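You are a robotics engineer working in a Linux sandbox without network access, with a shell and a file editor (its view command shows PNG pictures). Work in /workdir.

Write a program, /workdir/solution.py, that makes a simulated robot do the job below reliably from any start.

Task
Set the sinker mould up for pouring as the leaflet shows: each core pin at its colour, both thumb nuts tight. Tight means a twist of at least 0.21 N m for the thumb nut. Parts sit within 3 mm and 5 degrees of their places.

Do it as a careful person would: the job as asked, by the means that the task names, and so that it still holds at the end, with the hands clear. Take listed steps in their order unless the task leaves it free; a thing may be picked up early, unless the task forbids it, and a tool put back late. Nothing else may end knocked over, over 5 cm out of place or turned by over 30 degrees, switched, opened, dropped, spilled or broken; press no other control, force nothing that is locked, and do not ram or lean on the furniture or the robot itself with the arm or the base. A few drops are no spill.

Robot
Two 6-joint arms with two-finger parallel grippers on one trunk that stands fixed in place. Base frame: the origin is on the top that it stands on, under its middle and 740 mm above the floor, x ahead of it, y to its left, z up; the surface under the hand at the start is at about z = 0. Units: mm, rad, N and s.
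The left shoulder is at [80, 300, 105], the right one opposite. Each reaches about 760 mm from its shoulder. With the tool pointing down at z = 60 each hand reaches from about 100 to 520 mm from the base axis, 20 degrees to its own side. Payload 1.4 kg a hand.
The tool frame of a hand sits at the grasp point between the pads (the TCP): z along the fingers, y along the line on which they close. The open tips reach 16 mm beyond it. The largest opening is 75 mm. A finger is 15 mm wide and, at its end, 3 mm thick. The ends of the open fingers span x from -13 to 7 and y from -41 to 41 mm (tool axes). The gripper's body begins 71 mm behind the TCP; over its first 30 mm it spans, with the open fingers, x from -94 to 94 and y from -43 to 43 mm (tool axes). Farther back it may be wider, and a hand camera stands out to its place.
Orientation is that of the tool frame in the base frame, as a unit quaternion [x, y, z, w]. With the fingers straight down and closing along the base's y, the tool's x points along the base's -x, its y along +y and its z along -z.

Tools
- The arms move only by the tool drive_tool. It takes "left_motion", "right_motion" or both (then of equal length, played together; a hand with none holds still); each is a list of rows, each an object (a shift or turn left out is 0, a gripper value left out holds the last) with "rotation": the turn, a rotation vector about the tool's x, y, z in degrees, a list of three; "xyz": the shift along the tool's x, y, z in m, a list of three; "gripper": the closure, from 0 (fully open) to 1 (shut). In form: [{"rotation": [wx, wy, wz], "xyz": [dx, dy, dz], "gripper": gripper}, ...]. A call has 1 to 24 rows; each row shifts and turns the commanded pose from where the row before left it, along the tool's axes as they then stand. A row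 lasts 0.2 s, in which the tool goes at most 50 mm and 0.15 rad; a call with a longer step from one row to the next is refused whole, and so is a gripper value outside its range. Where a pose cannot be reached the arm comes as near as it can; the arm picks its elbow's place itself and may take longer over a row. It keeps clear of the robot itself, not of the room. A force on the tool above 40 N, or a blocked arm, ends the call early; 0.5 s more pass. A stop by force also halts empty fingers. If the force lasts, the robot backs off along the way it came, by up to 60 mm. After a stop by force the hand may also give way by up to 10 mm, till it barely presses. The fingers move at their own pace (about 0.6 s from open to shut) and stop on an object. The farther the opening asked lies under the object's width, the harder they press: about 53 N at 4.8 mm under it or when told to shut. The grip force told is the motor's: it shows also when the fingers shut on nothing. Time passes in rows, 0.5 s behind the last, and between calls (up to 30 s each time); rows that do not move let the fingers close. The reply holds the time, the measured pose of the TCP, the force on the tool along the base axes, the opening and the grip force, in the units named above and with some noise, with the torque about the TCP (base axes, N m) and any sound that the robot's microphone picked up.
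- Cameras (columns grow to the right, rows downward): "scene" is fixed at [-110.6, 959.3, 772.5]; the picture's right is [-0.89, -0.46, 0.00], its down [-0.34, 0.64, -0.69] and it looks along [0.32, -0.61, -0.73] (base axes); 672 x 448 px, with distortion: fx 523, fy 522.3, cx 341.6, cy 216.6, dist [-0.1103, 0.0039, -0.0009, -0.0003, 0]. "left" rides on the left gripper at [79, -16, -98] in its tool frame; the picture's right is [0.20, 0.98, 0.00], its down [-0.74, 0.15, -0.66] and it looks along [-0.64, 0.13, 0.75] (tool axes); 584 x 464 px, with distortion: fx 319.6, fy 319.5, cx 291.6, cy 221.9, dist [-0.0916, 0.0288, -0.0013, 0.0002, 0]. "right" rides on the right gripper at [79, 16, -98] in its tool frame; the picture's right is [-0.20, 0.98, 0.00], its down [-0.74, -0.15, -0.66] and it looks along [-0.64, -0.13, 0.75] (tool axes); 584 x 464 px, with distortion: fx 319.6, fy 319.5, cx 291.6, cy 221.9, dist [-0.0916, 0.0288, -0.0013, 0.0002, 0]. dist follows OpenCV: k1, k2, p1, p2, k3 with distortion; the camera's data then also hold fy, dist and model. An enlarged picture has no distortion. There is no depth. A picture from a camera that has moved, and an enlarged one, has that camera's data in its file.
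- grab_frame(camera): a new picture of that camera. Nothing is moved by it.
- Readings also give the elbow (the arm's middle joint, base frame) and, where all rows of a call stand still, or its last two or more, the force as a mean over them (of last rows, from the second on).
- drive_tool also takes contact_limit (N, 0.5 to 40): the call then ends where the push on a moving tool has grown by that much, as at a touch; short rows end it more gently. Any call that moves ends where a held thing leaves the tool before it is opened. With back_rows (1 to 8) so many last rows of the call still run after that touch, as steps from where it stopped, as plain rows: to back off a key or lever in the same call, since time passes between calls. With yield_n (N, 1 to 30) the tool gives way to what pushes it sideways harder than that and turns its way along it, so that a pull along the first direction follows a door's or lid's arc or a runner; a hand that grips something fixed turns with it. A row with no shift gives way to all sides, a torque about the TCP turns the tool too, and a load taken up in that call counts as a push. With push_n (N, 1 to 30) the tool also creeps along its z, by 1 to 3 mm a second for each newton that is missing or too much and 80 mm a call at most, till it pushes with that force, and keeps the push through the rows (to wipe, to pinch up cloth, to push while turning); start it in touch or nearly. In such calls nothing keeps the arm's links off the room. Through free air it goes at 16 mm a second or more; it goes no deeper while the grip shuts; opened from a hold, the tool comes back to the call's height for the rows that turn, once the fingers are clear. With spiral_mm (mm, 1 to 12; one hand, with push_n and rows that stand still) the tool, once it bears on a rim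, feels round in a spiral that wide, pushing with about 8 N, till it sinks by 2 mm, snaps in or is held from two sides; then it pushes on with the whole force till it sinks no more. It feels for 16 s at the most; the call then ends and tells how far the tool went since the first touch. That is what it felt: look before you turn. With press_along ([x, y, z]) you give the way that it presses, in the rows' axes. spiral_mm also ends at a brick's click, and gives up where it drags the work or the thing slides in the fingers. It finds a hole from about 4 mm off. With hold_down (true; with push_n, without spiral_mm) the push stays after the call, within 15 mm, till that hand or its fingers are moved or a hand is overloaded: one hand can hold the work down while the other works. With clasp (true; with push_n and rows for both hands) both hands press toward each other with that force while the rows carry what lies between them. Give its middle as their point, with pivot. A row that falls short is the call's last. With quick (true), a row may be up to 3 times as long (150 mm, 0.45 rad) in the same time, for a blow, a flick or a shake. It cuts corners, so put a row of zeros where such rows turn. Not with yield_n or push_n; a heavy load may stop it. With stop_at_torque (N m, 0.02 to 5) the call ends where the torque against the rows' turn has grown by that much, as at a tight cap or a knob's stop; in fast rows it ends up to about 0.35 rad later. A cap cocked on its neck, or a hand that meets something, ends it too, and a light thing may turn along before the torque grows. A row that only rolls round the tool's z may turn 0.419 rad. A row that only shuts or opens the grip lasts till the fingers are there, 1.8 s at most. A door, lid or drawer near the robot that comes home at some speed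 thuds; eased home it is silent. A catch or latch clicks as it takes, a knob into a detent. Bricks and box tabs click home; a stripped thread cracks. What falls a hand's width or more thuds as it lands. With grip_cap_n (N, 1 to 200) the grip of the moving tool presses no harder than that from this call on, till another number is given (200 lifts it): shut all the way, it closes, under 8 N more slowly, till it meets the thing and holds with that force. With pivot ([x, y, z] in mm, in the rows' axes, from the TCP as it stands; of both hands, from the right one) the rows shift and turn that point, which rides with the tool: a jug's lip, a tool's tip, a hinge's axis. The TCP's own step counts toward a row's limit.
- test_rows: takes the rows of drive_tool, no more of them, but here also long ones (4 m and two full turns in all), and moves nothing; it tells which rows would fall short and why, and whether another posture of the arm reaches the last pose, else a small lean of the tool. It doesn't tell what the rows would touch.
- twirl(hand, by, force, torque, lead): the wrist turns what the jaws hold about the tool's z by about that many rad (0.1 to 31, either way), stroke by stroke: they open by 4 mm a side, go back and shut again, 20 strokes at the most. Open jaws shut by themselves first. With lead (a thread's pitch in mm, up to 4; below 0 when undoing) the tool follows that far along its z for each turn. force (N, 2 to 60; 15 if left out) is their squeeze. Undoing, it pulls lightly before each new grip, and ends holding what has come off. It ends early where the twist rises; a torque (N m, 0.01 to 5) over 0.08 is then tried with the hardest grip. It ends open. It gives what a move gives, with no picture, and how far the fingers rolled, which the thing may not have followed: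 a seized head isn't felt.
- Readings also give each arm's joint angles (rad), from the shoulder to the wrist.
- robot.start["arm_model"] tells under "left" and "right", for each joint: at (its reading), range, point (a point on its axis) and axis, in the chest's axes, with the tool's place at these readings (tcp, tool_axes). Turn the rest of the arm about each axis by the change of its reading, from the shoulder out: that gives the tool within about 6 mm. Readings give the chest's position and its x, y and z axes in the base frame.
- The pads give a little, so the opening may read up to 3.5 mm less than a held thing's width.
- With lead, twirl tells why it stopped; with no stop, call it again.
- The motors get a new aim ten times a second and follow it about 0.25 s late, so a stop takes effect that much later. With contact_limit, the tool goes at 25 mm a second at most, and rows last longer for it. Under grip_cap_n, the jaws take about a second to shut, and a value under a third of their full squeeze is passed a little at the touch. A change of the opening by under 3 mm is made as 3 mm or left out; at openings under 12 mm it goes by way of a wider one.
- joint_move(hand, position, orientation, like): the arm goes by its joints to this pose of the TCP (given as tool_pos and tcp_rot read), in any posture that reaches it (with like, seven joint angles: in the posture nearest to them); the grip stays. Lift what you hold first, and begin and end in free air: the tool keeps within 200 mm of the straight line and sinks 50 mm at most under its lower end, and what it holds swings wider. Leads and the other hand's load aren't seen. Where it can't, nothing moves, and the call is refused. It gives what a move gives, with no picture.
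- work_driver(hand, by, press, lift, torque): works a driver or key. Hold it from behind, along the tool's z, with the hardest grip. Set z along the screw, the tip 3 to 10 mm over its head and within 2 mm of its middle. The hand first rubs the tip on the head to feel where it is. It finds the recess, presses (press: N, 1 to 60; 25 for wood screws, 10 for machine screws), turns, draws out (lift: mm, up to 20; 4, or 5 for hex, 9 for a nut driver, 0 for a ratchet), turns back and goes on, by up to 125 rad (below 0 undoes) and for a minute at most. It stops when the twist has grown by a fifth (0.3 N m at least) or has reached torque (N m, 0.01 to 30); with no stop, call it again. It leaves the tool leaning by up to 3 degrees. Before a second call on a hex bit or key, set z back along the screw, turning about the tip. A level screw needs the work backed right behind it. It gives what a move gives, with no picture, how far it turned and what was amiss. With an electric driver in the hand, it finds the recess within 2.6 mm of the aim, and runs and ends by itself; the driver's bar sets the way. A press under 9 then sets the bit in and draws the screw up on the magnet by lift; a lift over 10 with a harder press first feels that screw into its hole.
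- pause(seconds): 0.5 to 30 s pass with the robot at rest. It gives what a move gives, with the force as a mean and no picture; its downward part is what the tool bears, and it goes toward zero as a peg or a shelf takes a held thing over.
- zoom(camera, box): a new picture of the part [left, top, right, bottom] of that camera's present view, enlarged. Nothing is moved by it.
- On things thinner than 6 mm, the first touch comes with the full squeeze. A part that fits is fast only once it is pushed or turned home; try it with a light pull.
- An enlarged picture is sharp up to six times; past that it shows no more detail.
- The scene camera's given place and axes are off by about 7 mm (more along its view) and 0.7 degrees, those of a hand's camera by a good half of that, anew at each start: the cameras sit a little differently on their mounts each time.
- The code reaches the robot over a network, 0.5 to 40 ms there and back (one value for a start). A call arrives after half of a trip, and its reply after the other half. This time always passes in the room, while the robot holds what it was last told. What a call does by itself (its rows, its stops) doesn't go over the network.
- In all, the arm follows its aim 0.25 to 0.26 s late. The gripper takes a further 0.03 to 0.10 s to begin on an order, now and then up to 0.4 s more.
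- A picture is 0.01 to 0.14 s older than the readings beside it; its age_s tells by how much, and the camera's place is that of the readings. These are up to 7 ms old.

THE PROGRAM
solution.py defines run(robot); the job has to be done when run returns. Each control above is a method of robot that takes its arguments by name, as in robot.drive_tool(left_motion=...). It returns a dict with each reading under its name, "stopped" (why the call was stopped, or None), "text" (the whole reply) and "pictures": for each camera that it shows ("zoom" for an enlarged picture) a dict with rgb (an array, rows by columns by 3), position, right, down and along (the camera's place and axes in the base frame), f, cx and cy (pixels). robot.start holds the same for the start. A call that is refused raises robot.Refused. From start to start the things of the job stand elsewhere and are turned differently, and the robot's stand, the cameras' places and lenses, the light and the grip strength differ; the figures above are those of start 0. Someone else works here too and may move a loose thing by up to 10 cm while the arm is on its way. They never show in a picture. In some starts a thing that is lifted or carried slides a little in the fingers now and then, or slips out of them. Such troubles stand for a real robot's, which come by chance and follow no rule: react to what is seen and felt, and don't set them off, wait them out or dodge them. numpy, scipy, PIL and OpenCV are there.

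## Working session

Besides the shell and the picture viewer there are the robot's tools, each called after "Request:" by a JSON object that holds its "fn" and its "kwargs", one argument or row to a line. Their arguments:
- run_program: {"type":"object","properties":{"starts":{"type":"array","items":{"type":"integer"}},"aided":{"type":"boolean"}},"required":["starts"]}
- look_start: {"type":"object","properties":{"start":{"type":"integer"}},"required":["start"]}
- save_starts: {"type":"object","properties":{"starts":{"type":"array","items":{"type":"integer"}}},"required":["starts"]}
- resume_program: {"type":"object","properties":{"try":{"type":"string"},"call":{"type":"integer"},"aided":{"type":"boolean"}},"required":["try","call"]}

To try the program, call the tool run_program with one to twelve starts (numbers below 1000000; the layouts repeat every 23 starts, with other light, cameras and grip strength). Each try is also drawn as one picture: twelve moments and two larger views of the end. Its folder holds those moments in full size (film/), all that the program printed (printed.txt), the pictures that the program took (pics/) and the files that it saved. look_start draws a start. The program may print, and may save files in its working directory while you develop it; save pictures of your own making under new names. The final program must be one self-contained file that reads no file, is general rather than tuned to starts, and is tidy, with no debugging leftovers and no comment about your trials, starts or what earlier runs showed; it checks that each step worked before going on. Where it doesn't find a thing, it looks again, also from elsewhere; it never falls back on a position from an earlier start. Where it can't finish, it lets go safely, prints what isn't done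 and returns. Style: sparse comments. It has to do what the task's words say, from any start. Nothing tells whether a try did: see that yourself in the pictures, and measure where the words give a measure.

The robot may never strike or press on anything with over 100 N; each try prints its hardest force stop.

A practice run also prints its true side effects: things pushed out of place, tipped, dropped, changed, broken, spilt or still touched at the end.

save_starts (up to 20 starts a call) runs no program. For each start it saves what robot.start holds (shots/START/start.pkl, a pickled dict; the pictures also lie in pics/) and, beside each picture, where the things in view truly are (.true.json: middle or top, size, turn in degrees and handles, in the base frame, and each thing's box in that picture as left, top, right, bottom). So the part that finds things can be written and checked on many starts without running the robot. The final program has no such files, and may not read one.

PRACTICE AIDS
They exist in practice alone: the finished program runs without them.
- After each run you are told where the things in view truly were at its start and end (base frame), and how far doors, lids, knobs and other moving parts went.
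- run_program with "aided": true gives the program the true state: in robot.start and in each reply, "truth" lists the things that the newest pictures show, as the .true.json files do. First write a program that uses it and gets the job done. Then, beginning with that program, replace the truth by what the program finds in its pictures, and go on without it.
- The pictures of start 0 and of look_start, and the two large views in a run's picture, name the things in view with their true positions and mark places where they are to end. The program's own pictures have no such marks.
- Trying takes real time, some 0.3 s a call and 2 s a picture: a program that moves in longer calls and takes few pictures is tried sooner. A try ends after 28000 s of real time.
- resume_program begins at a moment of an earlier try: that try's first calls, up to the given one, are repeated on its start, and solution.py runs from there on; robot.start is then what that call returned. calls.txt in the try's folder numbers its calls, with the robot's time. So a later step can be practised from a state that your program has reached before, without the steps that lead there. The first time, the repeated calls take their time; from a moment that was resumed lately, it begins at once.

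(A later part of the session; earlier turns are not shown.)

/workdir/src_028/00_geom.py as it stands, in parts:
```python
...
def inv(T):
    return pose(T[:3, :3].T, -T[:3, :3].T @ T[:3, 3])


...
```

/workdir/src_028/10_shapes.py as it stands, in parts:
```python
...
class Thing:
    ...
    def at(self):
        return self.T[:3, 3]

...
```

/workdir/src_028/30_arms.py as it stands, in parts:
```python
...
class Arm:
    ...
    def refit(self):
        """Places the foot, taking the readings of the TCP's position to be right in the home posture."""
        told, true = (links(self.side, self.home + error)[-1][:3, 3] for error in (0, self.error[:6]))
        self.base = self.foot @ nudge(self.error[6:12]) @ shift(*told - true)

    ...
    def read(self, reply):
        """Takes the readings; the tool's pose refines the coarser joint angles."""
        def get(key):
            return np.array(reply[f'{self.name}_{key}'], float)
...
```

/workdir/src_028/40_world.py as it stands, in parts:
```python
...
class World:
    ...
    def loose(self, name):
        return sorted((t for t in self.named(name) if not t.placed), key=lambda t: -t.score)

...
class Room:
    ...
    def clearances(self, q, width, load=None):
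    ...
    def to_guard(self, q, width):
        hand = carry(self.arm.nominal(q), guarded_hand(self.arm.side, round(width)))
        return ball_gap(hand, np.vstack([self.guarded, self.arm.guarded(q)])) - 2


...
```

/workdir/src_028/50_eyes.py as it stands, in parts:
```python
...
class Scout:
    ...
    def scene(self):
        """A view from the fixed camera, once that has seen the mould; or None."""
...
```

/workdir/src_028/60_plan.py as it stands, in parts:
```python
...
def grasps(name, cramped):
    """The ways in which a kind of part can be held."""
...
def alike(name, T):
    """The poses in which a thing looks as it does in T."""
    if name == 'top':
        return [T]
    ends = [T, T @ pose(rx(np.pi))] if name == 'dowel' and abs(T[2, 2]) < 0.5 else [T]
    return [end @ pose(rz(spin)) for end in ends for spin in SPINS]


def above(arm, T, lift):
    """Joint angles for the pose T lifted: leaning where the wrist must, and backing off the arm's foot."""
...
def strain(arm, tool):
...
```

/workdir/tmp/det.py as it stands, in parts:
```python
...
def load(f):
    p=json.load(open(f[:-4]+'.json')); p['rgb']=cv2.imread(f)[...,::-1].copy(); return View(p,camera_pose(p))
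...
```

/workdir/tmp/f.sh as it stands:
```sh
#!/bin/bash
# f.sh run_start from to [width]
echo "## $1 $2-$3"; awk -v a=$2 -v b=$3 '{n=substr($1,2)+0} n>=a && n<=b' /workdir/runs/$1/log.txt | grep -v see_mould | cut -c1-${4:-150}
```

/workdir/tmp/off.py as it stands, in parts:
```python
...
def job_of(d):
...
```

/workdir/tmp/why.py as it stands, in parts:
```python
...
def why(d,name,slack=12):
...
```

```bash
cd /workdir; grep -nE "=====|DONE|TROUBLE|MISHAP|STOPPED|LOSE|LOOK_FOR|LAY|CALIBRATE|plan " runs/028_start89/log.txt | tail -40 | cut -c1-200; python tmp/why.py 028_start89 spacer | tail -40
```

```text
161:[272 352s] plan red[228.3 492.1  14.6] z[-0.6  -0.8   0.02] s0.87 [-33. -45.  26.] left 7.27 slack 0 grasp [  0. -90.  18.   0.] z [-0.01 -0.02 -1.  ] q [-0.86  0.21  2.    0.97  1.56  0.09] stop 
168:[286 375s] LAY red [170.  430.    6.5] [-0.5   0.87  0.  ]
173:[302 397s] plan red[170.  430.    6.5] z[-0.5   0.87  0.  ] s0.89 [-33. -45.  26.] left 0.74 slack 0 grasp [ 0. 90. 18.  0.] z [ 0. -0. -1.] q [-1.08 -0.23  2.45  0.93  1.56  1.03] stop None
192:[342 453s] DONE
193:[342 453s] ===== ['top']
201:[351 458s] plan top[419.3 365.8   8. ] z[0. 0. 1.] s0.87 [ 0.  0. 34.] left 0.67 slack 0 grasp [ 0.  0. 18.  0.] z [ 0.  0. -1.] q [-0.07  0.4   1.76  1.01  1.56 -1.7 ] stop None
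219:[393 523s] DONE
220:[393 523s] ===== ['spacer', 'spacer']
221:[393 523s] plan spacer[ 92.4 467.1   5. ] z[ 0.   -0.01  1.  ] s0.91 [72. -6. 47.] left 0.80 slack 0 grasp [ 0.  0. 18.  0.] z [-0.    0.01 -1.  ] q [-1.55 -0.21  2.44  0.92  1.57  0.83] stop None
238:[430 575s] DONE
239:[430 575s] ===== ['spacer']
240:[430 575s] LOSE spacer[ 85.  181.4   5. ] z[-0. -0.  1.] s0.94
243:[435 584s] TROUBLE in choose there is no way to take the spacer
244:[435 584s] TROUBLE in install there is no way to take the spacer
245:[435 584s] MISHAP free_hands
246:[435 584s] ===== ['spacer']
247:[435 584s] LOSE spacer[ 82.9 179.4   5. ] z[0.01 0.01 1.  ] s0.82
250:[440 593s] TROUBLE in choose there is no way to take the spacer
251:[440 593s] TROUBLE in install there is no way to take the spacer
252:[440 593s] MISHAP free_hands
253:[440 593s] ===== ['spacer']
254:[440 593s] LOSE spacer[ 81.6 179.4   5. ] z[0.01 0.01 1.  ] s0.84
257:[446 603s] TROUBLE in choose there is no way to take the spacer
258:[446 603s] TROUBLE in install there is no way to take the spacer
259:[446 603s] MISHAP free_hands
260:[446 603s] ===== ['spacer']
261:[446 603s] LOSE spacer[ 82.6 179.4   5. ] z[0.01 0.01 1.  ] s0.82
264:[451 612s] TROUBLE in choose there is no way to take the spacer
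265:[451 612s] TROUBLE in install there is no way to take the spacer
266:[451 612s] MISHAP free_hands
267:[451 612s] ===== ['spacer']
268:[451 612s] LOSE spacer[ 82.  180.2   5. ] z[0. 0. 1.] s0.85
271:[456 620s] TROUBLE in choose there is no way to take the spacer
272:[456 620s] TROUBLE in install there is no way to take the spacer
273:[456 620s] MISHAP free_hands
274:[456 620s] ===== ['spacer']
275:[456 620s] LOSE spacer[ 82.9 179.4   5. ] z[0.01 0.01 1.  ] s0.81
278:[461 629s] TROUBLE in choose there is no way to take the spacer
279:[461 629s] TROUBLE in install there is no way to take the spacer
280:[461 629s] MISHAP free_hands
[ 82.17 179.94   5.02] [0. 0. 1.] [('left', array([-0.99, -0.46,  1.6 ,  1.4 ,  1.58,  0.  ])), ('right', array([ 0.  , -0.45,  1.6 ,  1.4 ,  1.58, -0.  ]))]
left pick 0.0 things -18.7@[ 58. 299.  66.] map 171.7@[ 42. 177.  71.   6.] limbs 40 other 80 floor 2.4
left goal 0.0 things 2.5@[282. 361.  34.] map 152.9@[370. 446. 112.   6.] limbs 40 other 276 floor 44.5
left pick 0.0 things -18.7@[ 58. 299.  66.] map 171.7@[ 42. 177.  71.   6.] limbs 40 other 80 floor 2.4
left goal 0.0 things 2.5@[282. 361.  34.] map 152.9@[370. 446. 112.   6.] limbs 40 other 276 floor 44.5
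right pick 0.6 things 1.5@[ 58. 299.  -2.] map 123.3@[-12. 196.  71.   6.] limbs 21 other -18 floor 2.4
right goal inf 
right pick 0.6 things 1.5@[ 58. 299.  -2.] map 123.3@[-12. 196.  71.   6.] limbs 21 other -18 floor 2.4
right goal inf 
```

```bash
cd /workdir && cat src/40_world.py; cat tmp/why.py
```

```text
# ---------------------------------------------------------------- room to move

CELL = 10.
GRID = np.dstack(np.meshgrid(np.arange(-250, 761, CELL), np.arange(-950, 951, CELL), 0., indexing='ij'))
LEVELS = (0, 10, 20, 30, 45, 60, 80, 100, 130, 160, 200, 240, 300)
UNSEEN = 500.
SLACKS = (0, 1, 12)  # how far the map is taken to overstate things, as other ways run out


class World:
    """The known things, and a map of how high anything else may stand."""

    def __init__(self):
        self.things = [Thing('stand', np.eye(4))]
        x, y = GRID[..., 0], GRID[..., 1]
        self.height = np.where((x > 0) & (x < 640) & (abs(y) < 400),
                               np.clip(2 * (x - 425), 170, 280), UNSEEN)
        self.bare = np.zeros(x.shape, bool)
        self.surveyed = False
        self.shunned = []  # poses of the tool at which there was trouble
        self.fields = {}

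    def named(self, *names):
        return [thing for thing in self.things if thing.name in names]

    def loose(self, name):
        return sorted((t for t in self.named(name) if not t.placed), key=lambda t: -t.score)

    def likely(self, name):
        things = self.loose(name)
        return [t for t in things if t.score > things[0].score - 0.15]

    def forget(self, *things):
        self.things = [thing for thing in self.things if thing not in things]

    def thin_out(self, name):
        """Forgets the poorest finds of a kind, of which there are more than there can be."""
        missing = KINDS[name].count - sum(t.placed for t in self.named(name))
        self.forget(*self.loose(name)[missing + (missing > 0 and name in ROUND):])

    def fixtures(self, but=None):
        """The solids of the large things."""
        return [(t, box) for t in self.named('mould', 'top', *BOARDS) if t is not but for box in t.kind.solids]

    def levels(self, spot, thing=None):
        """The heights of what a thing at that spot might rest on."""
        tops = [(0., -1.)] + [(t.at[2] + box[2] + box[5], beside(apply(inv(t.T), spot), box))
                              for t, box in self.fixtures(thing)]
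        floor = max(z for z, outside in tops if outside < 0 and z < 11)
        return [z for z, outside in tops if outside < 10 and z >= floor]

    def carve(self, view):
        """Lowers the map to the rays that end on wood or on a known thing."""
        shade = view.shade_map()
        free = cv2.medianBlur(has_tint(shade, 'brown').astype(np.uint8), 3)
        for thing in self.things:
            for box in thing.kind.solids:
                view.paint(free, np.minimum(apply(thing.T, hull(box)), (np.inf, np.inf, 70)), 8, 1)
        room = cv2.distanceTransform(np.pad(free[1:-1, 1:-1], 1), cv2.DIST_L2, 3)
        # The fixed camera may see in under a leaning leaflet.
        trusted = (GRID[..., 0] < 420) | (view.camera != 'scene')
        for z in LEVELS:
            points = GRID + z * UP
            clear = sample(room, view.project(points)) > 6 * view.scale(points)
            self.height[clear & trusted & view.steep(points) & (self.height > z)] = z
        uv = view.project(GRID)
        self.bare |= view.shows(uv) & view.steep(GRID) & has_tint(sample(shade, uv), 'wood')
        self.fields = {}

    def heights(self, bold):
        """The map with the leaflets leaning back; if bold, with all else sloping like them."""
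        x, clear = GRID[..., 0], self.height == 0
        foot = ndimage.minimum_filter1d(np.where(clear, x, 415).max(0), 5)
        slope = np.where((x > foot) & clear.any(0), 2 * (x - foot), UNSEEN)
        if bold:
            slope = np.minimum(slope, 2 * ndimage.distance_transform_edt(~clear, CELL)) - 15
        heights = np.where(x < 640, np.minimum(self.height, slope), self.height)
        if not self.surveyed and not self.named('peg board'):
            # The map cannot show anything as thin as the stem on that board.
            for mould in self.named('mould'):
                heights = np.maximum(heights, 165 * (norm(GRID - mould.at) > 240))
        return heights

    def gaps_to_map(self, balls, slack):
        bold = slack > 0
        if bold not in self.fields:
            above = (np.arange(UNSEEN // CELL + 4) + 0.5) * CELL > self.heights(bold)[..., None]
            self.fields[bold] = ndimage.distance_transform_edt(above, CELL)
        cells = (balls[:, :3] - GRID[0, 0] - UP * CELL / 2) / CELL
        gaps = ndimage.map_coordinates(self.fields[bold], cells.T, order=1, mode='nearest')
        return gaps - balls[:, 3] + slack


class Room:
    """Measures how far an arm and its load keep from everything else."""

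    def __init__(self, world, arm, other, skip=(), slack=0.):
        self.world, self.arm, self.slack = world, arm, slack
        skip = [*skip, arm.load] + [t for t in world.named(*ROUND) if slack == SLACKS[-1] and not (t.sure or t.placed)]
        boxes = [(shift(*-box[:3]) @ inv(thing.T), box) for thing in world.things
                 if thing not in skip for box in thing.kind.solids]
        self.frames, self.boxes = (np.array(column) for column in zip(*boxes))
        frames = other.frames(other.q)
        self.balls = np.vstack([POLE, arm_balls(frames), carry(frames[-1], ROUGH_HAND)])
        self.guarded = other.guarded(other.q)

    def gaps(self, balls, which=slice(None)):
        frames, boxes = self.frames[which], self.boxes[which, None]
        local = balls[:, :3] @ frames[:, :3, :3].transpose(0, 2, 1) + frames[:, None, :3, 3]
        out = abs(local) - boxes[..., 3:6]
        flat = out[..., :2] + boxes[..., 6:]
        side = norm(np.maximum(flat, 0)) + np.minimum(flat.max(-1), 0) - boxes[..., 6]
        return (np.hypot(np.maximum(side, 0), np.maximum(out[..., 2], 0))
                + np.minimum(np.maximum(side, out[..., 2]), 0) - balls[:, 3])

    def around(self, balls):
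        """The least gaps from these balls to the known things and to the map."""
        middle = balls[:, :3].mean(0)
        bound = np.array([[*middle, (norm(balls[:, :3] - middle) + balls[:, 3]).max()]])
        near = self.gaps(bound)[:, 0] < 40
        return self.gaps(balls, near).min(initial=40), self.world.gaps_to_map(balls, self.slack).min()

    def at(self, q, width):
        return self.clearances(q, width).min()

    def clearances(self, q, width, load=None):
        frames = self.arm.frames(q)
        hand = hand_balls(round(width))
        hand = carry(frames[-1], hand if load is None else np.vstack([hand, load]))
        limbs = arm_balls(frames)
        rough = np.vstack([limbs, carry(frames[-1], ROUGH_HAND)])
        return np.r_[self.around(hand), self.around(limbs[-4:]), (hand[:, 2] - hand[:, 3]).min() * 2,
                     ball_gap(rough[2:], self.balls) + 15, self.to_guard(q, width) if rough[-5:, 0].min() < 260 else 40]

    def to_guard(self, q, width):
        hand = carry(self.arm.nominal(q), guarded_hand(self.arm.side, round(width)))
        return ball_gap(hand, np.vstack([self.guarded, self.arm.guarded(q)])) - 2


def ball_gap(a, b):
    return (norm(a[:, None, :3] - b[:, :3]) - a[:, 3:] - b[:, 3]).min()


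def raised(arm, q, height):
    """A like posture with the TCP at that height, leaning outward where the wrist must."""
    q = q.copy()
    for _ in range(30):
        tcp = arm.tool(q)[:3, 3]
        if tcp[2] > height - 1:
            break
        J = arm.jacobian(q, tcp)[:, 1:4] * np.repeat([0.3, 1, 40], [2, 1, 3])[:, None]
        J[:, 2] *= q[3] < JOINT_HIGH[3] - 0.06
        q[1:4] += np.linalg.solve(J.T @ J + 200 * np.eye(3), J[2] * min(height - tcp[2], 20))
        q = np.clip(q, JOINT_LOW + 0.04, JOINT_HIGH - 0.04)
    return q


def route(room, goal, width, margin):
    """A path of joint angles to the goal, as low as keeps the margin; or None."""
    arm = room.arm
    load = carry(arm.hold, balls_of(arm.load.kind)) if arm.load else None
    ends = [(arm.tool(q)[:3, 3], room.clearances(q, width, load) - 2) for q in (arm.q, goal)]

    def shortfall(q):
        tcp = arm.tool(q)[:3, 3]
        needed = np.min([np.minimum(gaps, max(gaps.min(), 0)) + 0.1 * norm(tcp - end) for end, gaps in ends], 0)
        return (np.minimum(needed, margin) - room.clearances(q, width, load)).max()

    paths = [[raised(arm, arm.q, z), raised(arm, goal, z), goal] for z in (0, 110, 150, 200, 260, 330)]
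    folded = [np.r_[q[0], FOLDED[1:]] for q in (arm.q, goal)]
    paths += [[a, *via, b, goal] for a, b, _ in (paths[0], paths[4])
              for via in ([np.mean(folded, 0)], folded[:1], folded[1:], folded)]
    best, least = None, 0.6 * margin
    for path in paths:
        worst = max(map(shortfall, densified([arm.q, *path], 0.05)))
        if worst <= 0:
            return path
        if worst < least:
            best, least = path, worst
    return best


exec(open('/workdir/tmp/off.py').read())
def parts(room,q,w):
    arm=room.arm; fr=arm.frames(q); hand=carry(fr[-1],hand_balls(round(w))); limbs=arm_balls(fr); rough=np.vstack([limbs,carry(fr[-1],ROUGH_HAND)])
    g=room.gaps(hand).min(1); i=g.argmin(); m=room.world.gaps_to_map(hand,room.slack)
    return f"things {g[i]:.1f}@{inv(room.frames[i])[:3,3].round()} map {m.min():.1f}@{hand[m.argmin()].round()} limbs {min(room.around(limbs[-4:])):.0f} other {ball_gap(rough[2:],room.balls)+15:.0f} floor {(hand[:,2]-hand[:,3]).min():.1f}"
def why(d,name,slack=12):
    j=job_of('/workdir/runs/'+d); t=j.world.loose(name)[0]; slot=[s for v in j.steps.values() for s in v if s.name==name][0]
    print(t.at,t.T[:3,2],[(a.name,a.q) for a in j.arms])
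    for arm in j.arms:
        room=j.room(arm,[t],slack); g=KINDS[name].grasp
        for g in (g,replace(g,turn=np.pi) if name=='top' else replace(g,tilt=-g.tilt)):
          for lab,T,w in (('pick',t.T,g.opening),('goal',j.mould.T@slot.T,g.width+8)):
            tools=alike(name,T)@inv(g.hold); s,tool=min(((strain(arm,x),x) for x in tools),key=lambda r:r[0])
            print(arm.name,lab,round(s,1),parts(room,arm.joints(tool),w) if s<np.inf else '')
    return j,t,slot
if __name__=='__main__' and len(sys.argv)>2: why(*sys.argv[1:])
```

```bash
cd /workdir; for d in runs/*_start20 runs/*_start43 runs/*_start66; do [ -f $d/log.txt ] && echo $d && grep -E "plan spacer|LAY spacer" $d/log.txt | cut -c1-260; done; cat > tmp/t.py <<'E'
exec(open('/workdir/tmp/why.py').read().split('if __name__')[0])
j=job_of('/workdir/runs/028_start89'); t=j.world.loose('spacer')[0]
print([(x.name,x.at.round()) for x in j.world.things])
slot=j.steps['spacers'][0]
for arm in j.arms:
    room=j.room(arm,[t],12)
    for g in grasps('spacer',True):
        tools=alike('spacer',t.T)@inv(g.hold)
        out=[]
        for k,tool in enumerate(tools):
            s=strain(arm,tool)
            if s<np.inf:
                gaps=[room.clearances(above(arm,tool,l),w) for l,w in ((0,g.opening),(0,g.width),(10,g.opening),(45,g.opening))]
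                out.append((min(x.min() for x in gaps),k,round(s,1),[(int(x.argmin()),round(x.min(),1)) for x in gaps]))
        out.sort(reverse=True)
        print(arm.name,round(np.degrees(g.tilt)),g.play,len(out),[o[1:] for o in out[:1]])
E
python tmp/t.py | sed 's/np.float64//g'
```

```text
runs/022_start43
runs/023_start43
[714 919s] plan spacer[ 90.4 467.5   5. ] z[ 0.   -0.01  1.  ] s0.88 [72. -6. 47.] left 0.80 slack 0 grasp [ 0.  0. 18.  0.] z [-0.    0.01 -1.  ] q [-1.4  -0.14  2.39  0.9   1.57  0.19] stop None
[780 1022s] plan spacer[ 83.8 180.6   5. ] z[0. 0. 1.] s0.85 [-72.  -6.  47.] left 12.19 slack 0 grasp [  0. -30.  18.   0.] z [-0.25  0.43 -0.87] q [1.19 0.26 2.23 1.19 1.48 0.14] stop None
[795 1041s] plan spacer[ 39.8 143.5   5. ] z[0.   0.01 1.  ] s0.90 [-72.  -6.  47.] left 0.90 slack 0 grasp [ 0.  0. 18.  0.] z [-0.   -0.01 -1.  ] q [ 1.59 -0.2   2.44  0.92  1.55  0.3 ] stop None
runs/025_start66
[412 570s] plan spacer[ 90.5 467.9   5. ] z[-0.   -0.01  1.  ] s0.87 [-72.  -6.  47.] left 0.79 slack 0 grasp [ 0.  0. 18.  0.] z [ 0.    0.01 -1.  ] q [-1.51 -0.17  2.41  0.91  1.56  0.6 ] stop None
[458 638s] plan spacer[ 85.  177.8   5. ] z[0.   0.01 1.  ] s0.75 [72. -6. 47.] left 7.37 slack 0 grasp [  0. -20.  18.   0.] z [-0.17  0.29 -0.94] q [1.2  0.07 2.33 1.11 1.5  0.16] stop None
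[464 646s] plan spacer[ 84.  179.8   5. ] z[ 0. -0.  1.] s0.75 [72. -6. 47.] left 11.71 slack 0 grasp [  0. -30.  18.   0.] z [-0.25  0.43 -0.87] q [1.19 0.26 2.23 1.2  1.48 0.14] stop None
[('stand', array([0., 0., 0.])), ('foot', array([ 58., 299.,  -4.])), ('foot', array([  60., -300.,    0.])), ('mould', array([282., 361.,   0.])), ('top', array([282., 361.,  34.])), ('peg board', array([304.,  60.,   0.])), ('pin board', array([309., 543.,  -0.])), ('nut', array([304., 153.,   7.])), ('nut', array([412., 222.,   7.])), ('dowel', array([296., 415.,  27.])), ('blue', array([237., 328.,  26.])), ('yellow', array([237., 361.,  26.])), ('dowel', array([295., 307.,  27.])), ('spacer', array([276., 289.,  47.])), ('red', array([237., 394.,  26.])), ('spacer', array([ 82., 180.,   5.]))]
left 0 18.0 18 [(21, (0.1), [(6, (-8.5)), (6, (-8.9)), (6, (-9.2)), (6, (0.4))])]
left -10 18.0 20 [(20, (0.5), [(6, (-1.2)), (6, (-2.7)), (6, (-2.6)), (6, (6.5))])]
left 10 18.0 16 [(21, (1.1), [(6, (-12.9)), (6, (-13.3)), (6, (-11.1)), (6, (-1.4))])]
left -20 18.0 22 [(20, (1.3), [(6, (0.1)), (6, (-1.3)), (6, (-1.1)), (6, (8.2))])]
left 20 18.0 14 [(21, (2.6), [(6, (-16.7)), (6, (-18.7)), (6, (-15.4)), (6, (-3.0))])]
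left -30 18.0 23 [(20, (2.4), [(4, (1.4)), (6, (0.3)), (6, (0.5)), (6, (9.8))])]
left 30 18.0 12 [(20, (4.4), [(6, (-23.9)), (6, (-23.9)), (0, (-23.7)), (0, (-24.0))])]
left 0 8 18 [(21, (0.1), [(6, (-8.9)), (6, (-8.9)), (6, (-8.9)), (6, (0.7))])]
left -10 8 20 [(20, (0.5), [(6, (-2.2)), (6, (-2.7)), (6, (-3.7)), (6, (5.6))])]
left 10 8 16 [(21, (1.1), [(6, (-13.4)), (6, (-13.3)), (6, (-11.6)), (6, (-1.1))])]
left -20 8 22 [(20, (1.3), [(6, (-0.9)), (6, (-1.3)), (6, (-2.1)), (6, (7.4))])]
left 20 8 14 [(21, (2.6), [(6, (-18.1)), (6, (-18.7)), (6, (-16.0)), (6, (-2.8))])]
left -30 8 23 [(20, (2.4), [(6, (0.7)), (6, (0.3)), (6, (-0.4)), (6, (9.0))])]
left 30 8 12 [(13, (4.3), [(6, (-20.7)), (6, (-17.0)), (6, (-16.3)), (6, (-6.5))])]
right 0 18.0 9 [(22, (1.3), [(6, (-12.1)), (6, (-9.7)), (6, (-10.6)), (6, (-11.8))])]
right -10 18.0 7 [(23, (1.0), [(6, (-14.4)), (6, (-9.8)), (6, (-13.8)), (6, (-4.8))])]
right 10 18.0 15 [(23, (1.7), [(6, (-22.3)), (6, (-18.0)), (6, (-20.6)), (6, (-6.0))])]
right -20 18.0 6 [(22, (1.7), [(6, (-5.5)), (6, (-2.4)), (6, (-7.7)), (6, (-3.8))])]
right 20 18.0 14 [(8, (1.4), [(6, (-18.0)), (6, (-19.1)), (6, (-13.8)), (6, (-8.3))])]
right -30 18.0 5 [(22, (2.8), [(6, (-4.1)), (6, (-1.1)), (6, (-6.2)), (6, (1.6))])]
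right 30 18.0 13 [(8, (2.5), [(6, (-10.8)), (6, (-11.1)), (6, (-7.6)), (6, (12.7))])]
right 0 8 9 [(22, (1.3), [(6, (-11.0)), (6, (-9.7)), (6, (-9.5)), (6, (-11.8))])]
right -10 8 7 [(23, (1.0), [(6, (-12.0)), (6, (-9.8)), (6, (-10.8)), (6, (-3.7))])]
right 10 8 15 [(2, (1.4), [(6, (-19.1)), (6, (-15.2)), (6, (-16.3)), (6, (-4.6))])]
right -20 8 6 [(22, (1.7), [(6, (-4.0)), (6, (-2.4)), (6, (-6.1)), (6, (-3.8))])]
right 20 8 14 [(8, (1.4), [(6, (-18.8)), (6, (-19.1)), (6, (-14.2)), (6, (-8.3))])]
right -30 8 5 [(22, (2.8), [(6, (-2.6)), (6, (-1.1)), (6, (-4.7)), (6, (3.0))])]
right 30 8 13 [(8, (2.5), [(6, (-11.1)), (6, (-11.1)), (6, (-7.9)), (6, (12.5))])]
```

```bash
cd /workdir && cat src/30_arms.py
```

```text
# ---------------------------------------------------------------- arms

PLAY = np.radians([0.15, 0.35, 0.35, 0.25, 0.2, 0.2])  # by how much friction lets a joint trail
STIFFNESS = np.array([80e3, 80e3, 80e3, 10e3, 10e3, 10e3])


def twists(axes, origins, point):
    return np.hstack([np.cross(axes, point - origins), axes]).T


def freedoms(T, point):
    """How a point shifts and turns as the frame that carries it is nudged."""
    R = T[:3, :3]
    return np.hstack([np.vstack([R, 0 * R]), twists(R.T, T[:3, 3], point)])


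def rows_between(A, B):
    d = between(A, B)
    return max(norm(d[:3]) / 49, norm(d[3:]) / 0.147)


def densified(path, step):
    legs = [np.linspace(a, b, int(abs(b - a).max() / step) + 2)[1:] for a, b in zip(path, path[1:])]
    return np.vstack([path[0], *legs])


class Arm:
    """An arm, with the errors of its joint readings, of its foot and of its camera's mount."""

    def __init__(self, robot, name):
        self.robot, self.name, self.side = robot, name, SIDES[name]
        self.foot = shift(60, 300 * self.side, 0)
        self.error = np.zeros(18)
        self.home = np.delete(robot.start[f'{name}_joint angles'], 2)
        self.refit()
        self.read(robot.start)
        told = inv(self.nominal(self.q)) @ camera_pose(robot.start['pictures'][name])
        self.mount = pose(told[:3, :3], (78.56, -16.3 * self.side, -97.8))
        self.aim, self.sag = self.q, np.zeros(6)
        self.drift = np.inf  # rows since the commanded pose was last set outright
        self.load = self.hold = self.grasp = self.origin = None

    def refit(self):
        """Places the foot, taking the readings of the TCP's position to be right in the home posture."""
        told, true = (links(self.side, self.home + error)[-1][:3, 3] for error in (0, self.error[:6]))
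        self.base = self.foot @ nudge(self.error[6:12]) @ shift(*told - true)

    def nominal(self, q):
        return self.foot @ links(self.side, q)[-1]

    def frames(self, q):
        return self.base @ np.array(links(self.side, q + self.error[:6]))

    def tool(self, q=None):
        return self.frames(self.q if q is None else q)[-1]

    def guarded(self, q):
        shoulder, upper_arm = self.foot @ links(self.side, q)[:2]
        return np.vstack(list(map(carry, (np.eye(4), self.foot, shoulder, upper_arm), GUARDED)))

    def camera(self, q=None):
        return self.tool(q) @ self.mount @ nudge(self.error[12:])

    def jacobian(self, q, point):
        F = self.frames(q)[:6]
        signs = np.array([-self.side, 1, 1, 1, -self.side, -self.side])[:, None]
        return twists(signs * F[range(6), :3, (2, 1, 1, 1, 0, 2)], F[:, :3, 3], point)

    def joints(self, T):
        q = solve_joints(self.side, inv(self.base) @ T)
        if q is not None:
            q = q - self.error[:6]
            if np.all(q > JOINT_LOW + 0.035) and np.all(q < JOINT_HIGH - 0.035):
                return q
        return None

    def read(self, reply):
        """Takes the readings; the tool's pose refines the coarser joint angles."""
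        def get(key):
            return np.array(reply[f'{self.name}_{key}'], float)
        q = np.delete(get('joint angles'), 2)
        told = pose(Rotation.from_quat(get('tcp_rot')).as_matrix(), get('tool_pos'))
        J = self.jacobian(q, self.tool(q)[:3, 3])
        weighted = J.T * np.repeat([1e-4, 1], 3)
        self.q = q + np.linalg.solve(weighted @ J + np.eye(6), weighted @ between(self.nominal(q), told))
        self.width, self.twist = float(get('gripper_width')), get('ft_torque')[2]

    def call(self, control, **options):
        """Runs a control that may leave the commanded pose anywhere near the measured one."""
        try:
            reply = getattr(self.robot, control)(**options)
        except self.robot.Refused as refusal:
            raise Trouble(str(refusal)) from refusal
        self.read(reply)
        self.aim, self.drift = self.q, np.inf
        if reply['stopped']:
            raise Trouble(reply['stopped'])

    def lead(self, q, press=0.):
        """How far the aim has to lie from q to bear the load and press down with that force."""
        T = self.tool(q) @ self.hold if self.load else self.tool(q)
        lift = (self.load.kind.weight if self.load else 0) - press
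        return self.sag + lift * self.jacobian(q, T[:3, 3])[2] / STIFFNESS

    def jump(self, q):
        """Goes by the joints, which sets the commanded pose outright."""
        self.sag = np.zeros(6)
        aim = np.clip(q + self.lead(q), JOINT_LOW + 0.01, JOINT_HIGH - 0.01)
        T = self.nominal(aim)
        self.call('joint_move', hand=self.name, position=T[:3, 3].tolist(), like=np.insert(aim, 2, 0).tolist(),
                  orientation=Rotation.from_matrix(T[:3, :3]).as_quat().tolist())
        self.aim, self.drift = aim, 0

    def regain(self):
        """Takes the arm up again where a stop has left it."""
        self.call('pause', seconds=1.)
        self.jump(self.q)

    def drive(self, aims, width=None, **options):
        aims = np.clip(aims, JOINT_LOW, JOINT_HIGH)
        poses = [self.nominal(self.aim)]
        for a, b in zip([self.aim, *aims], aims):
            n = int(rows_between(poses[-1], self.nominal(b)) * 1.05) + 1
            poses += [self.nominal(q) for q in np.linspace(a, b, n + 1)[1:]]
        rows = [{'xyz': (S[:3, 3] / 1000).tolist(), 'rotation': np.degrees(rotvec(S[:3, :3])).tolist()}
                for S in (inv(A) @ B for A, B in zip(poses, poses[1:]))]
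        if width is not None:
            rows[0]['gripper'] = float(np.clip(1 - width / OPEN, 0, 1))
        drift = self.drift + len(rows)
        for i in range(0, len(rows), 24):
            motion = {self.name + '_motion': rows[i:i + 24]}
            with suppress(self.robot.Refused):
                if len(rows) > 3 and 'would meet' in self.robot.test_rows(**motion)['text']:
                    raise Trouble('the arm would meet the robot')
            self.call('drive_tool', **motion, **options)
        self.aim, self.drift = aims[-1], drift

    def grip(self, width, **options):
        self.drive([self.aim] * 2, width, **options)

    def eased(self, path, pace, press=0.):
        """Aims that ease along a path of joint angles, each joint led by its friction."""
        dense = densified([self.q, *path], 0.03)
        tools = [self.nominal(q) for q in dense]
        way = np.cumsum([0] + [rows_between(A, B) + 1e-6 for A, B in zip(tools, tools[1:])])
        n = int(way[-1] / pace) + 3
        steps = np.minimum(np.minimum(np.arange(n), np.arange(n)[::-1]) + 1, 3)
        marks = np.cumsum([0, *steps]) / steps.sum() * way[-1]
        stations = np.column_stack([np.interp(marks, way, angles) for angles in dense.T])
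        aims, ahead = [], np.zeros(6)
        for last, q in zip(stations, stations[1:]):
            ahead = np.clip(ahead + 2 * (q - last), -PLAY, PLAY)
            aims.append(q + ahead + self.lead(q, press))
        return aims

    def rocked(self, q, point, size, press=0.):
        """Aims that rock the hand about a point, less and less, to shake the joints' friction off."""
        J = self.jacobian(q, apply(self.tool(q), point))
        axis = size * self.frames(q)[0][:3, :3] @ (0.8, 1, 0.3)
        swing = np.clip(np.linalg.lstsq(J, np.r_[0, 0, 0, axis], rcond=None)[0], -2 * size, 2 * size)
        return [q + self.lead(q, press) + swing * (-1) ** i * share
                for i, share in enumerate(np.r_[np.linspace(1, 0.1, 11), 0])]

    def follow(self, path, pace, width=None, press=0., **options):
        aims = self.eased(path, pace, press)
        self.drive(aims + aims[-1:] * 2, width, **options)

    def line_to(self, T):
        start = self.tool()
        d = between(start, T)
        path = [self.joints(moved(start, d * s)) for s in np.linspace(0, 1, int(norm(d[:3]) / 12) + 2)[1:]]
        if path[-1] is None:
            raise Trouble('out of reach')
        return [q for q in path if q is not None]

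    def glide(self, T, point, pace=0.2, rock=0.025, press=0.):
        """Goes straight to T; gives by how much that point of the hand misses its place."""
        path = self.line_to(T)
        self.drive(self.eased(path, pace) + self.rocked(path[-1], point, rock, press))
        return apply(self.tool(), point) - apply(T, point)

    def press(self, T, point, force):
        """Presses straight down towards T with that force and eases off; gives the miss."""
        q = self.line_to(T)[-1]
        ramp = [q + self.lead(q, share * force) for share in np.linspace(0, 1, 6)]
        self.drive(ramp + self.rocked(q, point, 0.015, force) + ramp[::-1])
        return apply(self.tool(), point) - apply(T, point)

    def wring(self, start, turn):
        """Aims that far clockwise of the upright pose start, with no push aside; gives how far it has got."""
        got = -between(start, self.tool())[5]
        q = self.line_to(start @ pose(rz(got)))[-1]
        self.drive([q + self.sag - (turn - got) * STIFFNESS[5] / STIFFNESS * self.jacobian(q, start[:3, 3])[5]] * 3)
        return got

    def relax(self):
        self.drive([self.q + self.sag] * 2)

    def settle(self, T, point, within):
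        """Glides to T in free air, and learns how far the joints rest from their aim."""
        sag = self.sag
        for most in (8, 4, 4):
            miss = self.glide(T, point)
            if miss[2] > most:
                self.sag = sag
                raise Trouble('something holds the hand up')
            self.sag = np.clip(self.sag + 0.75 * (self.joints(T) - self.q), -0.03, 0.03)
            if norm(miss * (1, 1, 0.5)) < within:
                break


# ---------------------------------------------------------------- calibration

ARM_DOUBT = np.r_[np.radians([1.5, 0.8, 0.8, 2, 2, 2]), np.repeat([3, 0.009, 4, 0.006], 3)]
DOUBT = np.r_[ARM_DOUBT, ARM_DOUBT, np.repeat([10, 0.012], 3), 1e3, 1e3, 10]
BACKLASH = 0.0015


class Rig:
    """Fits the errors of arms and cameras, and the mould's place, to all sightings of the mould."""

    def __init__(self, robot):
        self.arms = {name: Arm(robot, name) for name in SIDES}
        self.scene = camera_pose(robot.start['pictures']['scene'])
        self.errors = np.zeros(len(DOUBT))
        self.share = {'left': slice(0, 18), 'right': slice(18, 36), 'scene': slice(36, 42)}
        for name, arm in self.arms.items():
            arm.error = self.errors[self.share[name]]
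        self.cov = np.diag(DOUBT ** 2)
        self.sightings, self.first = [], None

    def camera(self, name, q):
        return self.arms[name].camera(q) if name in SIDES else self.scene @ nudge(self.errors[36:42])

    @property
    def mould(self):
        x, y, turn = self.errors[42:]
        return moved(self.first, np.array([x, y, 0, 0, 0, turn]))

    def influence(self, name, q, point):
        """How the errors displace a thing seen at that point, and the noise on top of that."""
        H = np.zeros((6, len(DOUBT)))
        lens = freedoms(self.camera(name, q), point)
        noise = spread(0.15, 0.15, 0.001, 0.001)
        if name in SIDES:
            arm = self.arms[name]
            J = arm.jacobian(q, point)
            lens = np.hstack([J, freedoms(arm.foot, point), lens])
            lens[:3, :6] -= arm.jacobian(arm.home, arm.tool(arm.home)[:3, 3])[:3]
            noise = noise + J @ J.T * BACKLASH ** 2
        H[:, self.share[name]] = lens
        if self.first is not None:
            H[:, 42:] = -freedoms(shift(*self.mould[:3, 3]), point)[:, (0, 1, 5)]
        return H, noise

    def count(self, name):
        return sum(sighting[0] == name for sighting in self.sightings)

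    def doubt(self, name, q, point):
        H, noise = self.influence(name, q, point)
        return H @ self.cov @ H.T + noise

    def sight(self, view, seen):
        if self.first is None:
            self.first = pose(rz(heading(seen.T[:, 0])), seen.at * (1, 1, 0))
        self.sightings.append((view.camera, view.q, inv(view.T) @ seen.T, 2 * seen.cov))
        for turn in range(3):
            information, pull = np.diag(DOUBT ** -2), self.errors / DOUBT ** 2
            for name, q, relative, cov in self.sightings:
                T = self.camera(name, q) @ relative
                H, noise = self.influence(name, q, T[:3, 3])
                miss, weight = between(self.mould, T), np.linalg.inv(cov + noise)
                if turn:
                    weight /= 1 + miss @ weight @ miss / 30
                information += H.T @ weight @ H
                pull += H.T @ weight @ miss
            self.cov = np.linalg.inv(information)
            self.errors -= self.cov @ pull
            for arm in self.arms.values():
                arm.refit()
```

```bash
cd /workdir; cat > tmp/t.py <<'E'
import json,glob,numpy as np
rows=[]
for s in range(23):
    seen={}
    for f in glob.glob(f'shots/{s}/**/*.true.json',recursive=True):
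        d=json.load(open(f)); d=d if isinstance(d,list) else d.get('things',d)
        for t in d:
            p=t.get('middle') or t.get('top')
            seen[(t['name'],tuple(np.round(p[:2])))]=p
    for (n,_),p in seen.items():
        if any(k in n for k in ('dowel','spacer','nut','core','top')):
            rows.append((round(np.hypot(p[0]-60,abs(p[1])-300)),round(np.hypot(p[0],p[1])),s,n,np.round(p[:2]).tolist()))
rows.sort()
for r in rows[:14]: print(r)
print(sorted(rows,key=lambda r:r[1])[:5]); print(rows[-5:]); print(len(rows))
E
python tmp/t.py; tmp/f.sh 023_start43 780 797 200; tmp/f.sh 025_start66 458 500 200; cat tmp/body.py | head -30
```

```text
## 023_start43 780-797
[780 1022s] examine left dowel[223.3  62.1  13.9] z[-0.   -0.01  1.  ] s0.47 -> dowel[223.2  57.7  14. ] z[0.01 0.01 1.  ] s0.00
[780 1022s] TROUBLE in choose there is no way to take the spacer
[780 1022s] TROUBLE in install there is no way to take the spacer
[780 1022s] MISHAP free_hands
[780 1022s] ===== ['spacer']
[780 1022s] plan spacer[ 83.8 180.6   5. ] z[0. 0. 1.] s0.85 [-72.  -6.  47.] left 12.19 slack 0 grasp [  0. -30.  18.   0.] z [-0.25  0.43 -0.87] q [1.19 0.26 2.23 1.19 1.48 0.14] stop None
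[784 1031s] go left [ 87. 176.  60.] [1.19 0.16 2.15 1.38 1.49 0.14] err [-0.4  1.3 -0.8]
[785 1031s] examine left spacer[ 83.8 180.6   5. ] z[0. 0. 1.] s0.85 -> spacer[ 84.2 203.8  11.5] z[ 0. -0.  1.] s0.19
[787 1033s] LOSE spacer[ 83.8 180.6   5. ] z[0. 0. 1.] s0.85
[791 1041s] go left [260. -33. 175.] [0.66 0.45 1.33 1.48 0.91 1.56] err [-0.1  0.7 -1.6]
[794 1041s] examine left spacer[ 39.6 143.4   4.8] z[-0.02  0.01  1.  ] s0.78 -> spacer[ 39.8 143.5   5. ] z[0.   0.01 1.  ] s0.90
[795 1041s] examine left dowel[163.2 177.1  14. ] z[-0. -0.  1.] s0.50 -> dowel[163.2 177.1  14. ] z[0. 0. 1.] s0.00
[795 1041s] plan spacer[ 39.8 143.5   5. ] z[0.   0.01 1.  ] s0.90 [-72.  -6.  47.] left 0.90 slack 0 grasp [ 0.  0. 18.  0.] z [-0.   -0.01 -1.  ] q [ 1.59 -0.2   2.44  0.92  1.55  0.3 ] stop None
## 025_start66 458-500
[458 638s] placed spacer 0.75 [ 0.2   0.77  0.97 -0.19  0.17 -0.  ]
[458 638s] DONE
[458 638s] ===== ['spacer']
[458 638s] plan spacer[ 85.  177.8   5. ] z[0.   0.01 1.  ] s0.75 [72. -6. 47.] left 7.37 slack 0 grasp [  0. -20.  18.   0.] z [-0.17  0.29 -0.94] q [1.2  0.07 2.33 1.11 1.5  0.16] stop None
[463 646s] go left [ 87. 175.  63.] [ 1.2  -0.02  2.21  1.31  1.5   0.16] err [-0.3  0.8  0.7]
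[464 646s] examine left spacer[ 85.  177.8   5. ] z[0.   0.01 1.  ] s0.75 -> spacer[ 84.  179.8   5. ] z[ 0. -0.  1.] s0.72
[464 646s] plan spacer[ 84.  179.8   5. ] z[ 0. -0.  1.] s0.75 [72. -6. 47.] left 11.71 slack 0 grasp [  0. -30.  18.   0.] z [-0.25  0.43 -0.87] q [1.19 0.26 2.23 1.2  1.48 0.14] stop None
[466 650s] go left [ 88. 174.  61.] [1.18 0.16 2.14 1.38 1.48 0.14] err [ 1.2 -0.6 -0.4]
[467 650s] examine left spacer[ 84.  179.8   5. ] z[ 0. -0.  1.] s0.75 -> spacer[ 84.2 179.8   5. ] z[-0.01 -0.    1.  ] s0.75
[469 655s]   glide z 33.32 miss [-0.44  0.38  0.27] ()  F [0.0, -0.6, 0.2]
[470 655s] examine left spacer[ 84.2 179.8   5. ] z[-0.01 -0.    1.  ] s0.75 -> spacer[ 84.1 179.5   5. ] z[-0.01  0.    1.  ] s0.69
[472 659s]   glide z 16.34 miss [-1.01  0.88  2.43] (0.1,)  F [1.5, 0.7, -0.9]
[475 663s] load 0.87 w 18.20 [-1.2   0.05 12.71] [0.505, 0.001, -0.863]
[481 675s] go left [277. 292. 114.] [-0.34  0.21  1.82  1.5   1.23  0.67] err [-0.7 -1.5 -0.4]
[484 677s] load 0.88 w 18.20 [-0.96 -0.04 12.35] [0.508, -0.0, -0.861]
[487 680s]   glide z 88.10 miss [ 0.37 -0.17 -0.94] ()  F [-0.1, -0.4, 0.3]
[489 684s]   glide z 88.10 miss [ 0.03  0.4  -0.59] ()  F [-0.2, 0.1, -0.7]
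[492 688s]   glide z 80.04 miss [ 0.11 -0.55 -0.09] (0.08,)  F [0.7, 0.0, 0.5]
[494 692s]   glide z 63.04 miss [ 0.53 -0.51 -0.53] (0.08,)  F [0.2, 0.2, 0.3]
[496 698s]   press z 58.54 miss [ 1.2  -0.21  0.94] 5 F [-0.1, -0.9, 0.0]
from off import *
from scipy.optimize import minimize
D=[x for d in sorted(glob.glob('runs/019_*')) for x in pickle.load(open(d+'/probe.pkl','rb'))]
D=[(SIDES[n],q,'every row' in t) for n,q,t,_ in D if 'every row' in t or 'no clear posture' in t]
side=np.array([d[0] for d in D]); Q=np.array([d[1] for d in D]); ok=np.array([d[2] for d in D])
F=np.array([links(s,q) for s,q,_ in D]); W=F.copy(); W[...,:3,3]+=np.c_[60+0*side,300*side,0*side][:,None]
def car(T,B): return np.einsum('nij,kj->nki',T[:,:3,:3],B[:,:3])+T[:,None,:3,3]
def fitit(m,frames,B,Hh,reg=.002,taus=(8,3,1.5),it=250):
    # frames: per body ball the link index (-1 foot, -2 world)
    y=np.where(ok[m],1.,-1); nb=len(B); T=F[m,-1]
    A=np.stack([np.linalg.inv(W[m,-1]) if k==-2 else np.linalg.inv(T)@(F[m,k] if k>=0 else np.eye(4)) for k in frames],1)
    R,t=A[...,:3,:3].astype(np.float32),A[...,:3,3].astype(np.float32)
    x0=np.r_[np.ravel(B),np.ravel(Hh)].astype(float)
    def f(x,tau,full=False):
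        x32=x.astype(np.float32); B=x32[:4*nb].reshape(-1,4); Hh=x32[4*nb:].reshape(-1,4)
        d=(np.einsum('nbij,bj->nbi',R,B[:,:3])+t)[:,:,None]-Hh[:,:3]; n=np.sqrt((d*d).sum(-1)); g=n-Hh[:,3]-B[:,3,None]
        gm=g.min((1,2))
        if full: return gm,g.reshape(len(g),-1).argmin(1)
        w=np.exp(-(g-gm[:,None,None])); w/=w.sum((1,2),keepdims=True)
        z=-y*gm/tau; s=1/(1+np.exp(-np.clip(z,-50,50))); l=np.logaddexp(0,z); dl=-y/tau*s; w=w*dl[:,None,None].astype(np.float32); u=d*(w/n)[...,None]
        gB=np.c_[np.einsum('nbi,nbij->bj',u.sum(2),R),-w.sum((0,2))]; gH=np.c_[-u.sum((0,1)),-w.sum((0,1))]
        return float(l.sum()+reg*((x-x0)**2).sum()),np.r_[gB.ravel(),gH.ravel()]+2*reg*(x-x0)
    x=x0.copy()
    for tau in taus: x=minimize(f,x,args=(tau,),jac=True,method='L-BFGS-B',options=dict(maxiter=it)).x
    g,a=f(x,1,True); print('n',m.sum(),'wrong',((g>0)!=(y>0)).sum(),'worst',np.sort(g[y>0])[[0,5]],np.sort(g[y<0])[[-6,-1]])
    X=x.reshape(-1,4).round().astype(int); a=a[abs(g)<10]
    print([(k,b.tolist(),int((a//len(Hh)==i).sum())) for i,(k,b) in enumerate(zip(frames,X))]); print([(b.tolist(),int((a%len(Hh)==i).sum())) for i,b in enumerate(X[nb:])])
    return g,X
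P=car(W[:,-1],ROUGH_HAND); pg=(norm(P[:,:,None]-POLE[:,:3])-ROUGH_HAND[:,3,None]-POLE[:,3]).min((1,2))Traceback (most recent call last):
  File "/workdir/tmp/t.py", line 9, in <module>
    seen[(t['name'],tuple(np.round(p[:2])))]=p
                                   ~^^^^
TypeError: 'NoneType' object is not subscriptable
```

```bash
cd /workdir && cat tmp/lay.py; python - <<'E'
import json,glob
f=glob.glob('shots/20/**/*scene.true.json',recursive=True)[0]
d=json.load(open(f)); print(str(d)[:700])
E
```

```text
import json,glob
for s in range(0,26):
    th={}
    for c in ['scene','left','right']:
        for t in json.load(open(f'shots/{s}/pics/000_{c}.true.json'))['things']:
            th[(t['name'],tuple(t['centre']))]=t
    cam=json.load(open(f'shots/{s}/pics/000_scene.json'))
    print('==',s,cam['position'],cam['f'])
    print('; '.join(f"{t['name'].replace('steel ','').replace(' core pin','').replace('sinker mould ','')} {[int(v) for v in t['centre']]} {int(t['yaw'])}"+(f" T{t['tilt']}" if t['tilt'] else '') for k,t in sorted(th.items()) if any(w in t['name'] for w in ['steel','core','mould','thumb','board'])))
{'time_s': 0.0, 'things': [{'name': 'steel dowel', 'centre': [389.0, 638.0, 14.0], 'size': [10.0, 10.0, 28.0], 'yaw': 125.0, 'tilt': 0, 'foot_top_z': [0.0, 28.0], 'box': [198, 253, 205, 263]}, {'name': 'steel dowel', 'centre': [201.0, 248.0, 14.0], 'size': [10.0, 10.0, 28.0], 'yaw': -3.0, 'tilt': 0, 'foot_top_z': [0.0, 28.0], 'box': [399, 220, 404, 230]}, {'name': 'red core pin', 'centre': [210.0, 470.0, 14.0], 'size': [13.0, 94.0, 13.0], 'yaw': 143.0, 'tilt': 0, 'foot_top_z': [8.0, 21.0], 'box': [293, 272, 340, 279]}, {'name': 'yellow core pin', 'centre': [243.0, 639.0, 7.0], 'size': [13.0, 94.0, 13.0], 'yaw': 110.0, 'tilt': 135, 'foot_top_z': [-3.0, 16.0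], 'box': [220, 299, 258, 326]}, {'n
```

```bash
cd /workdir && cat > tmp/t.py <<'E'
import json,glob,numpy as np
rows=[]
for s in range(23):
    seen={}
    for f in glob.glob(f'shots/{s}/pics/*.true.json'):
        for t in json.load(open(f))['things']: seen[(t['name'],tuple(t['centre']))]=t['centre']
    for (n,_),p in seen.items():
        if any(k in n for k in ('steel dowel','spacer','thumb','core','top')):
            rows.append((round(np.hypot(p[0]-60,abs(p[1])-300)),round(np.hypot(p[0],p[1])),s,n,p[:2]))
rows.sort()
for r in rows[:16]: print(r)
print(sorted(rows,key=lambda r:r[1])[:5]); print(rows[-5:]); print(len(rows))
E
python tmp/t.py
cat > tmp/t3.py <<'E'
exec(open('/workdir/tmp/off.py').read())
j=job_of('/workdir/runs/028_start89')
for a in j.arms: a.error[:]=0; a.refit()
for run,w in (('019',75),('020',28)):
    D=[x for d in sorted(glob.glob(f'runs/{run}_*')) for x in pickle.load(open(d+'/probe.pkl','rb'))]
    D=[(n,q,'every row' in t) for n,q,t,*_ in D if 'every row' in t or 'no clear posture' in t]
    rooms={a.name:j.room(a) for a in j.arms}
    g=np.array([rooms[n].to_guard(q,w) for n,q,_ in D]); ok=np.array([d[2] for d in D])
    print(run,len(D),[(lo,int(m.sum()),round(float(ok[m].mean()),2)) for lo in range(-14,8,2) if (m:=(g>=lo)&(g<lo+2)).any()])
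E
python tmp/t3.py
```

```text
(75, 303, 21, 'steel dowel', [130.0, 274.0])
(78, 284, 16, 'steel dowel', [124.0, 255.0])
(98, 383, 7, 'steel dowel', [140.0, 356.0])
(111, 354, 4, 'steel spacer', [170.0, 311.0])
(114, 404, 22, 'yellow core pin', [144.0, 377.0])
(115, 246, 7, 'thumb nut', [130.0, 209.0])
(118, 285, 3, 'yellow core pin', [159.0, 236.0])
(120, 311, 1, 'steel dowel', [173.0, 259.0])
(120, 425, 6, 'steel spacer', [99.0, 413.0])
(123, 199, 20, 'steel spacer', [85.0, 180.0])
(126, 268, 1, 'steel spacer', [156.0, 218.0])
(136, 303, 6, 'thumb nut', [183.0, 241.0])
(138, 323, 9, 'red core pin', [192.0, 260.0])
(145, 404, 17, 'red core pin', [195.0, 354.0])
(146, 408, 9, 'blue core pin', [194.0, 359.0])
(150, 319, 20, 'steel dowel', [201.0, 248.0])
[(226, 88, 9, 'steel spacer', [48.0, -74.0]), (304, 106, 3, 'blue core pin', [106.0, 0.0]), (195, 119, 8, 'blue core pin', [56.0, 105.0]), (206, 122, 19, 'red core pin', [77.0, 95.0]), (264, 140, 8, 'steel spacer', [132.0, -46.0])]
[(486, 452, 3, 'steel spacer', [452.0, 12.0]), (490, 497, 3, 'steel spacer', [492.0, 69.0]), (492, 617, 3, 'steel dowel', [551.0, 277.0]), (499, 780, 5, 'steel dowel', [385.0, 678.0]), (520, 786, 4, 'steel dowel', [448.0, 646.0])]
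221
019 17851 [(-14, 309, 0.0), (-12, 263, 0.01), (-10, 289, 0.02), (-8, 294, 0.03), (-6, 302, 0.13), (-4, 263, 0.4), (-2, 253, 0.69), (0, 277, 0.85), (2, 265, 0.94), (4, 273, 0.98), (6, 263, 0.99)]
020 9531 [(-14, 227, 0.0), (-12, 203, 0.01), (-10, 225, 0.02), (-8, 221, 0.02), (-6, 192, 0.1), (-4, 187, 0.33), (-2, 185, 0.68), (0, 168, 0.85), (2, 164, 0.92), (4, 170, 0.92), (6, 161, 0.96)]
```

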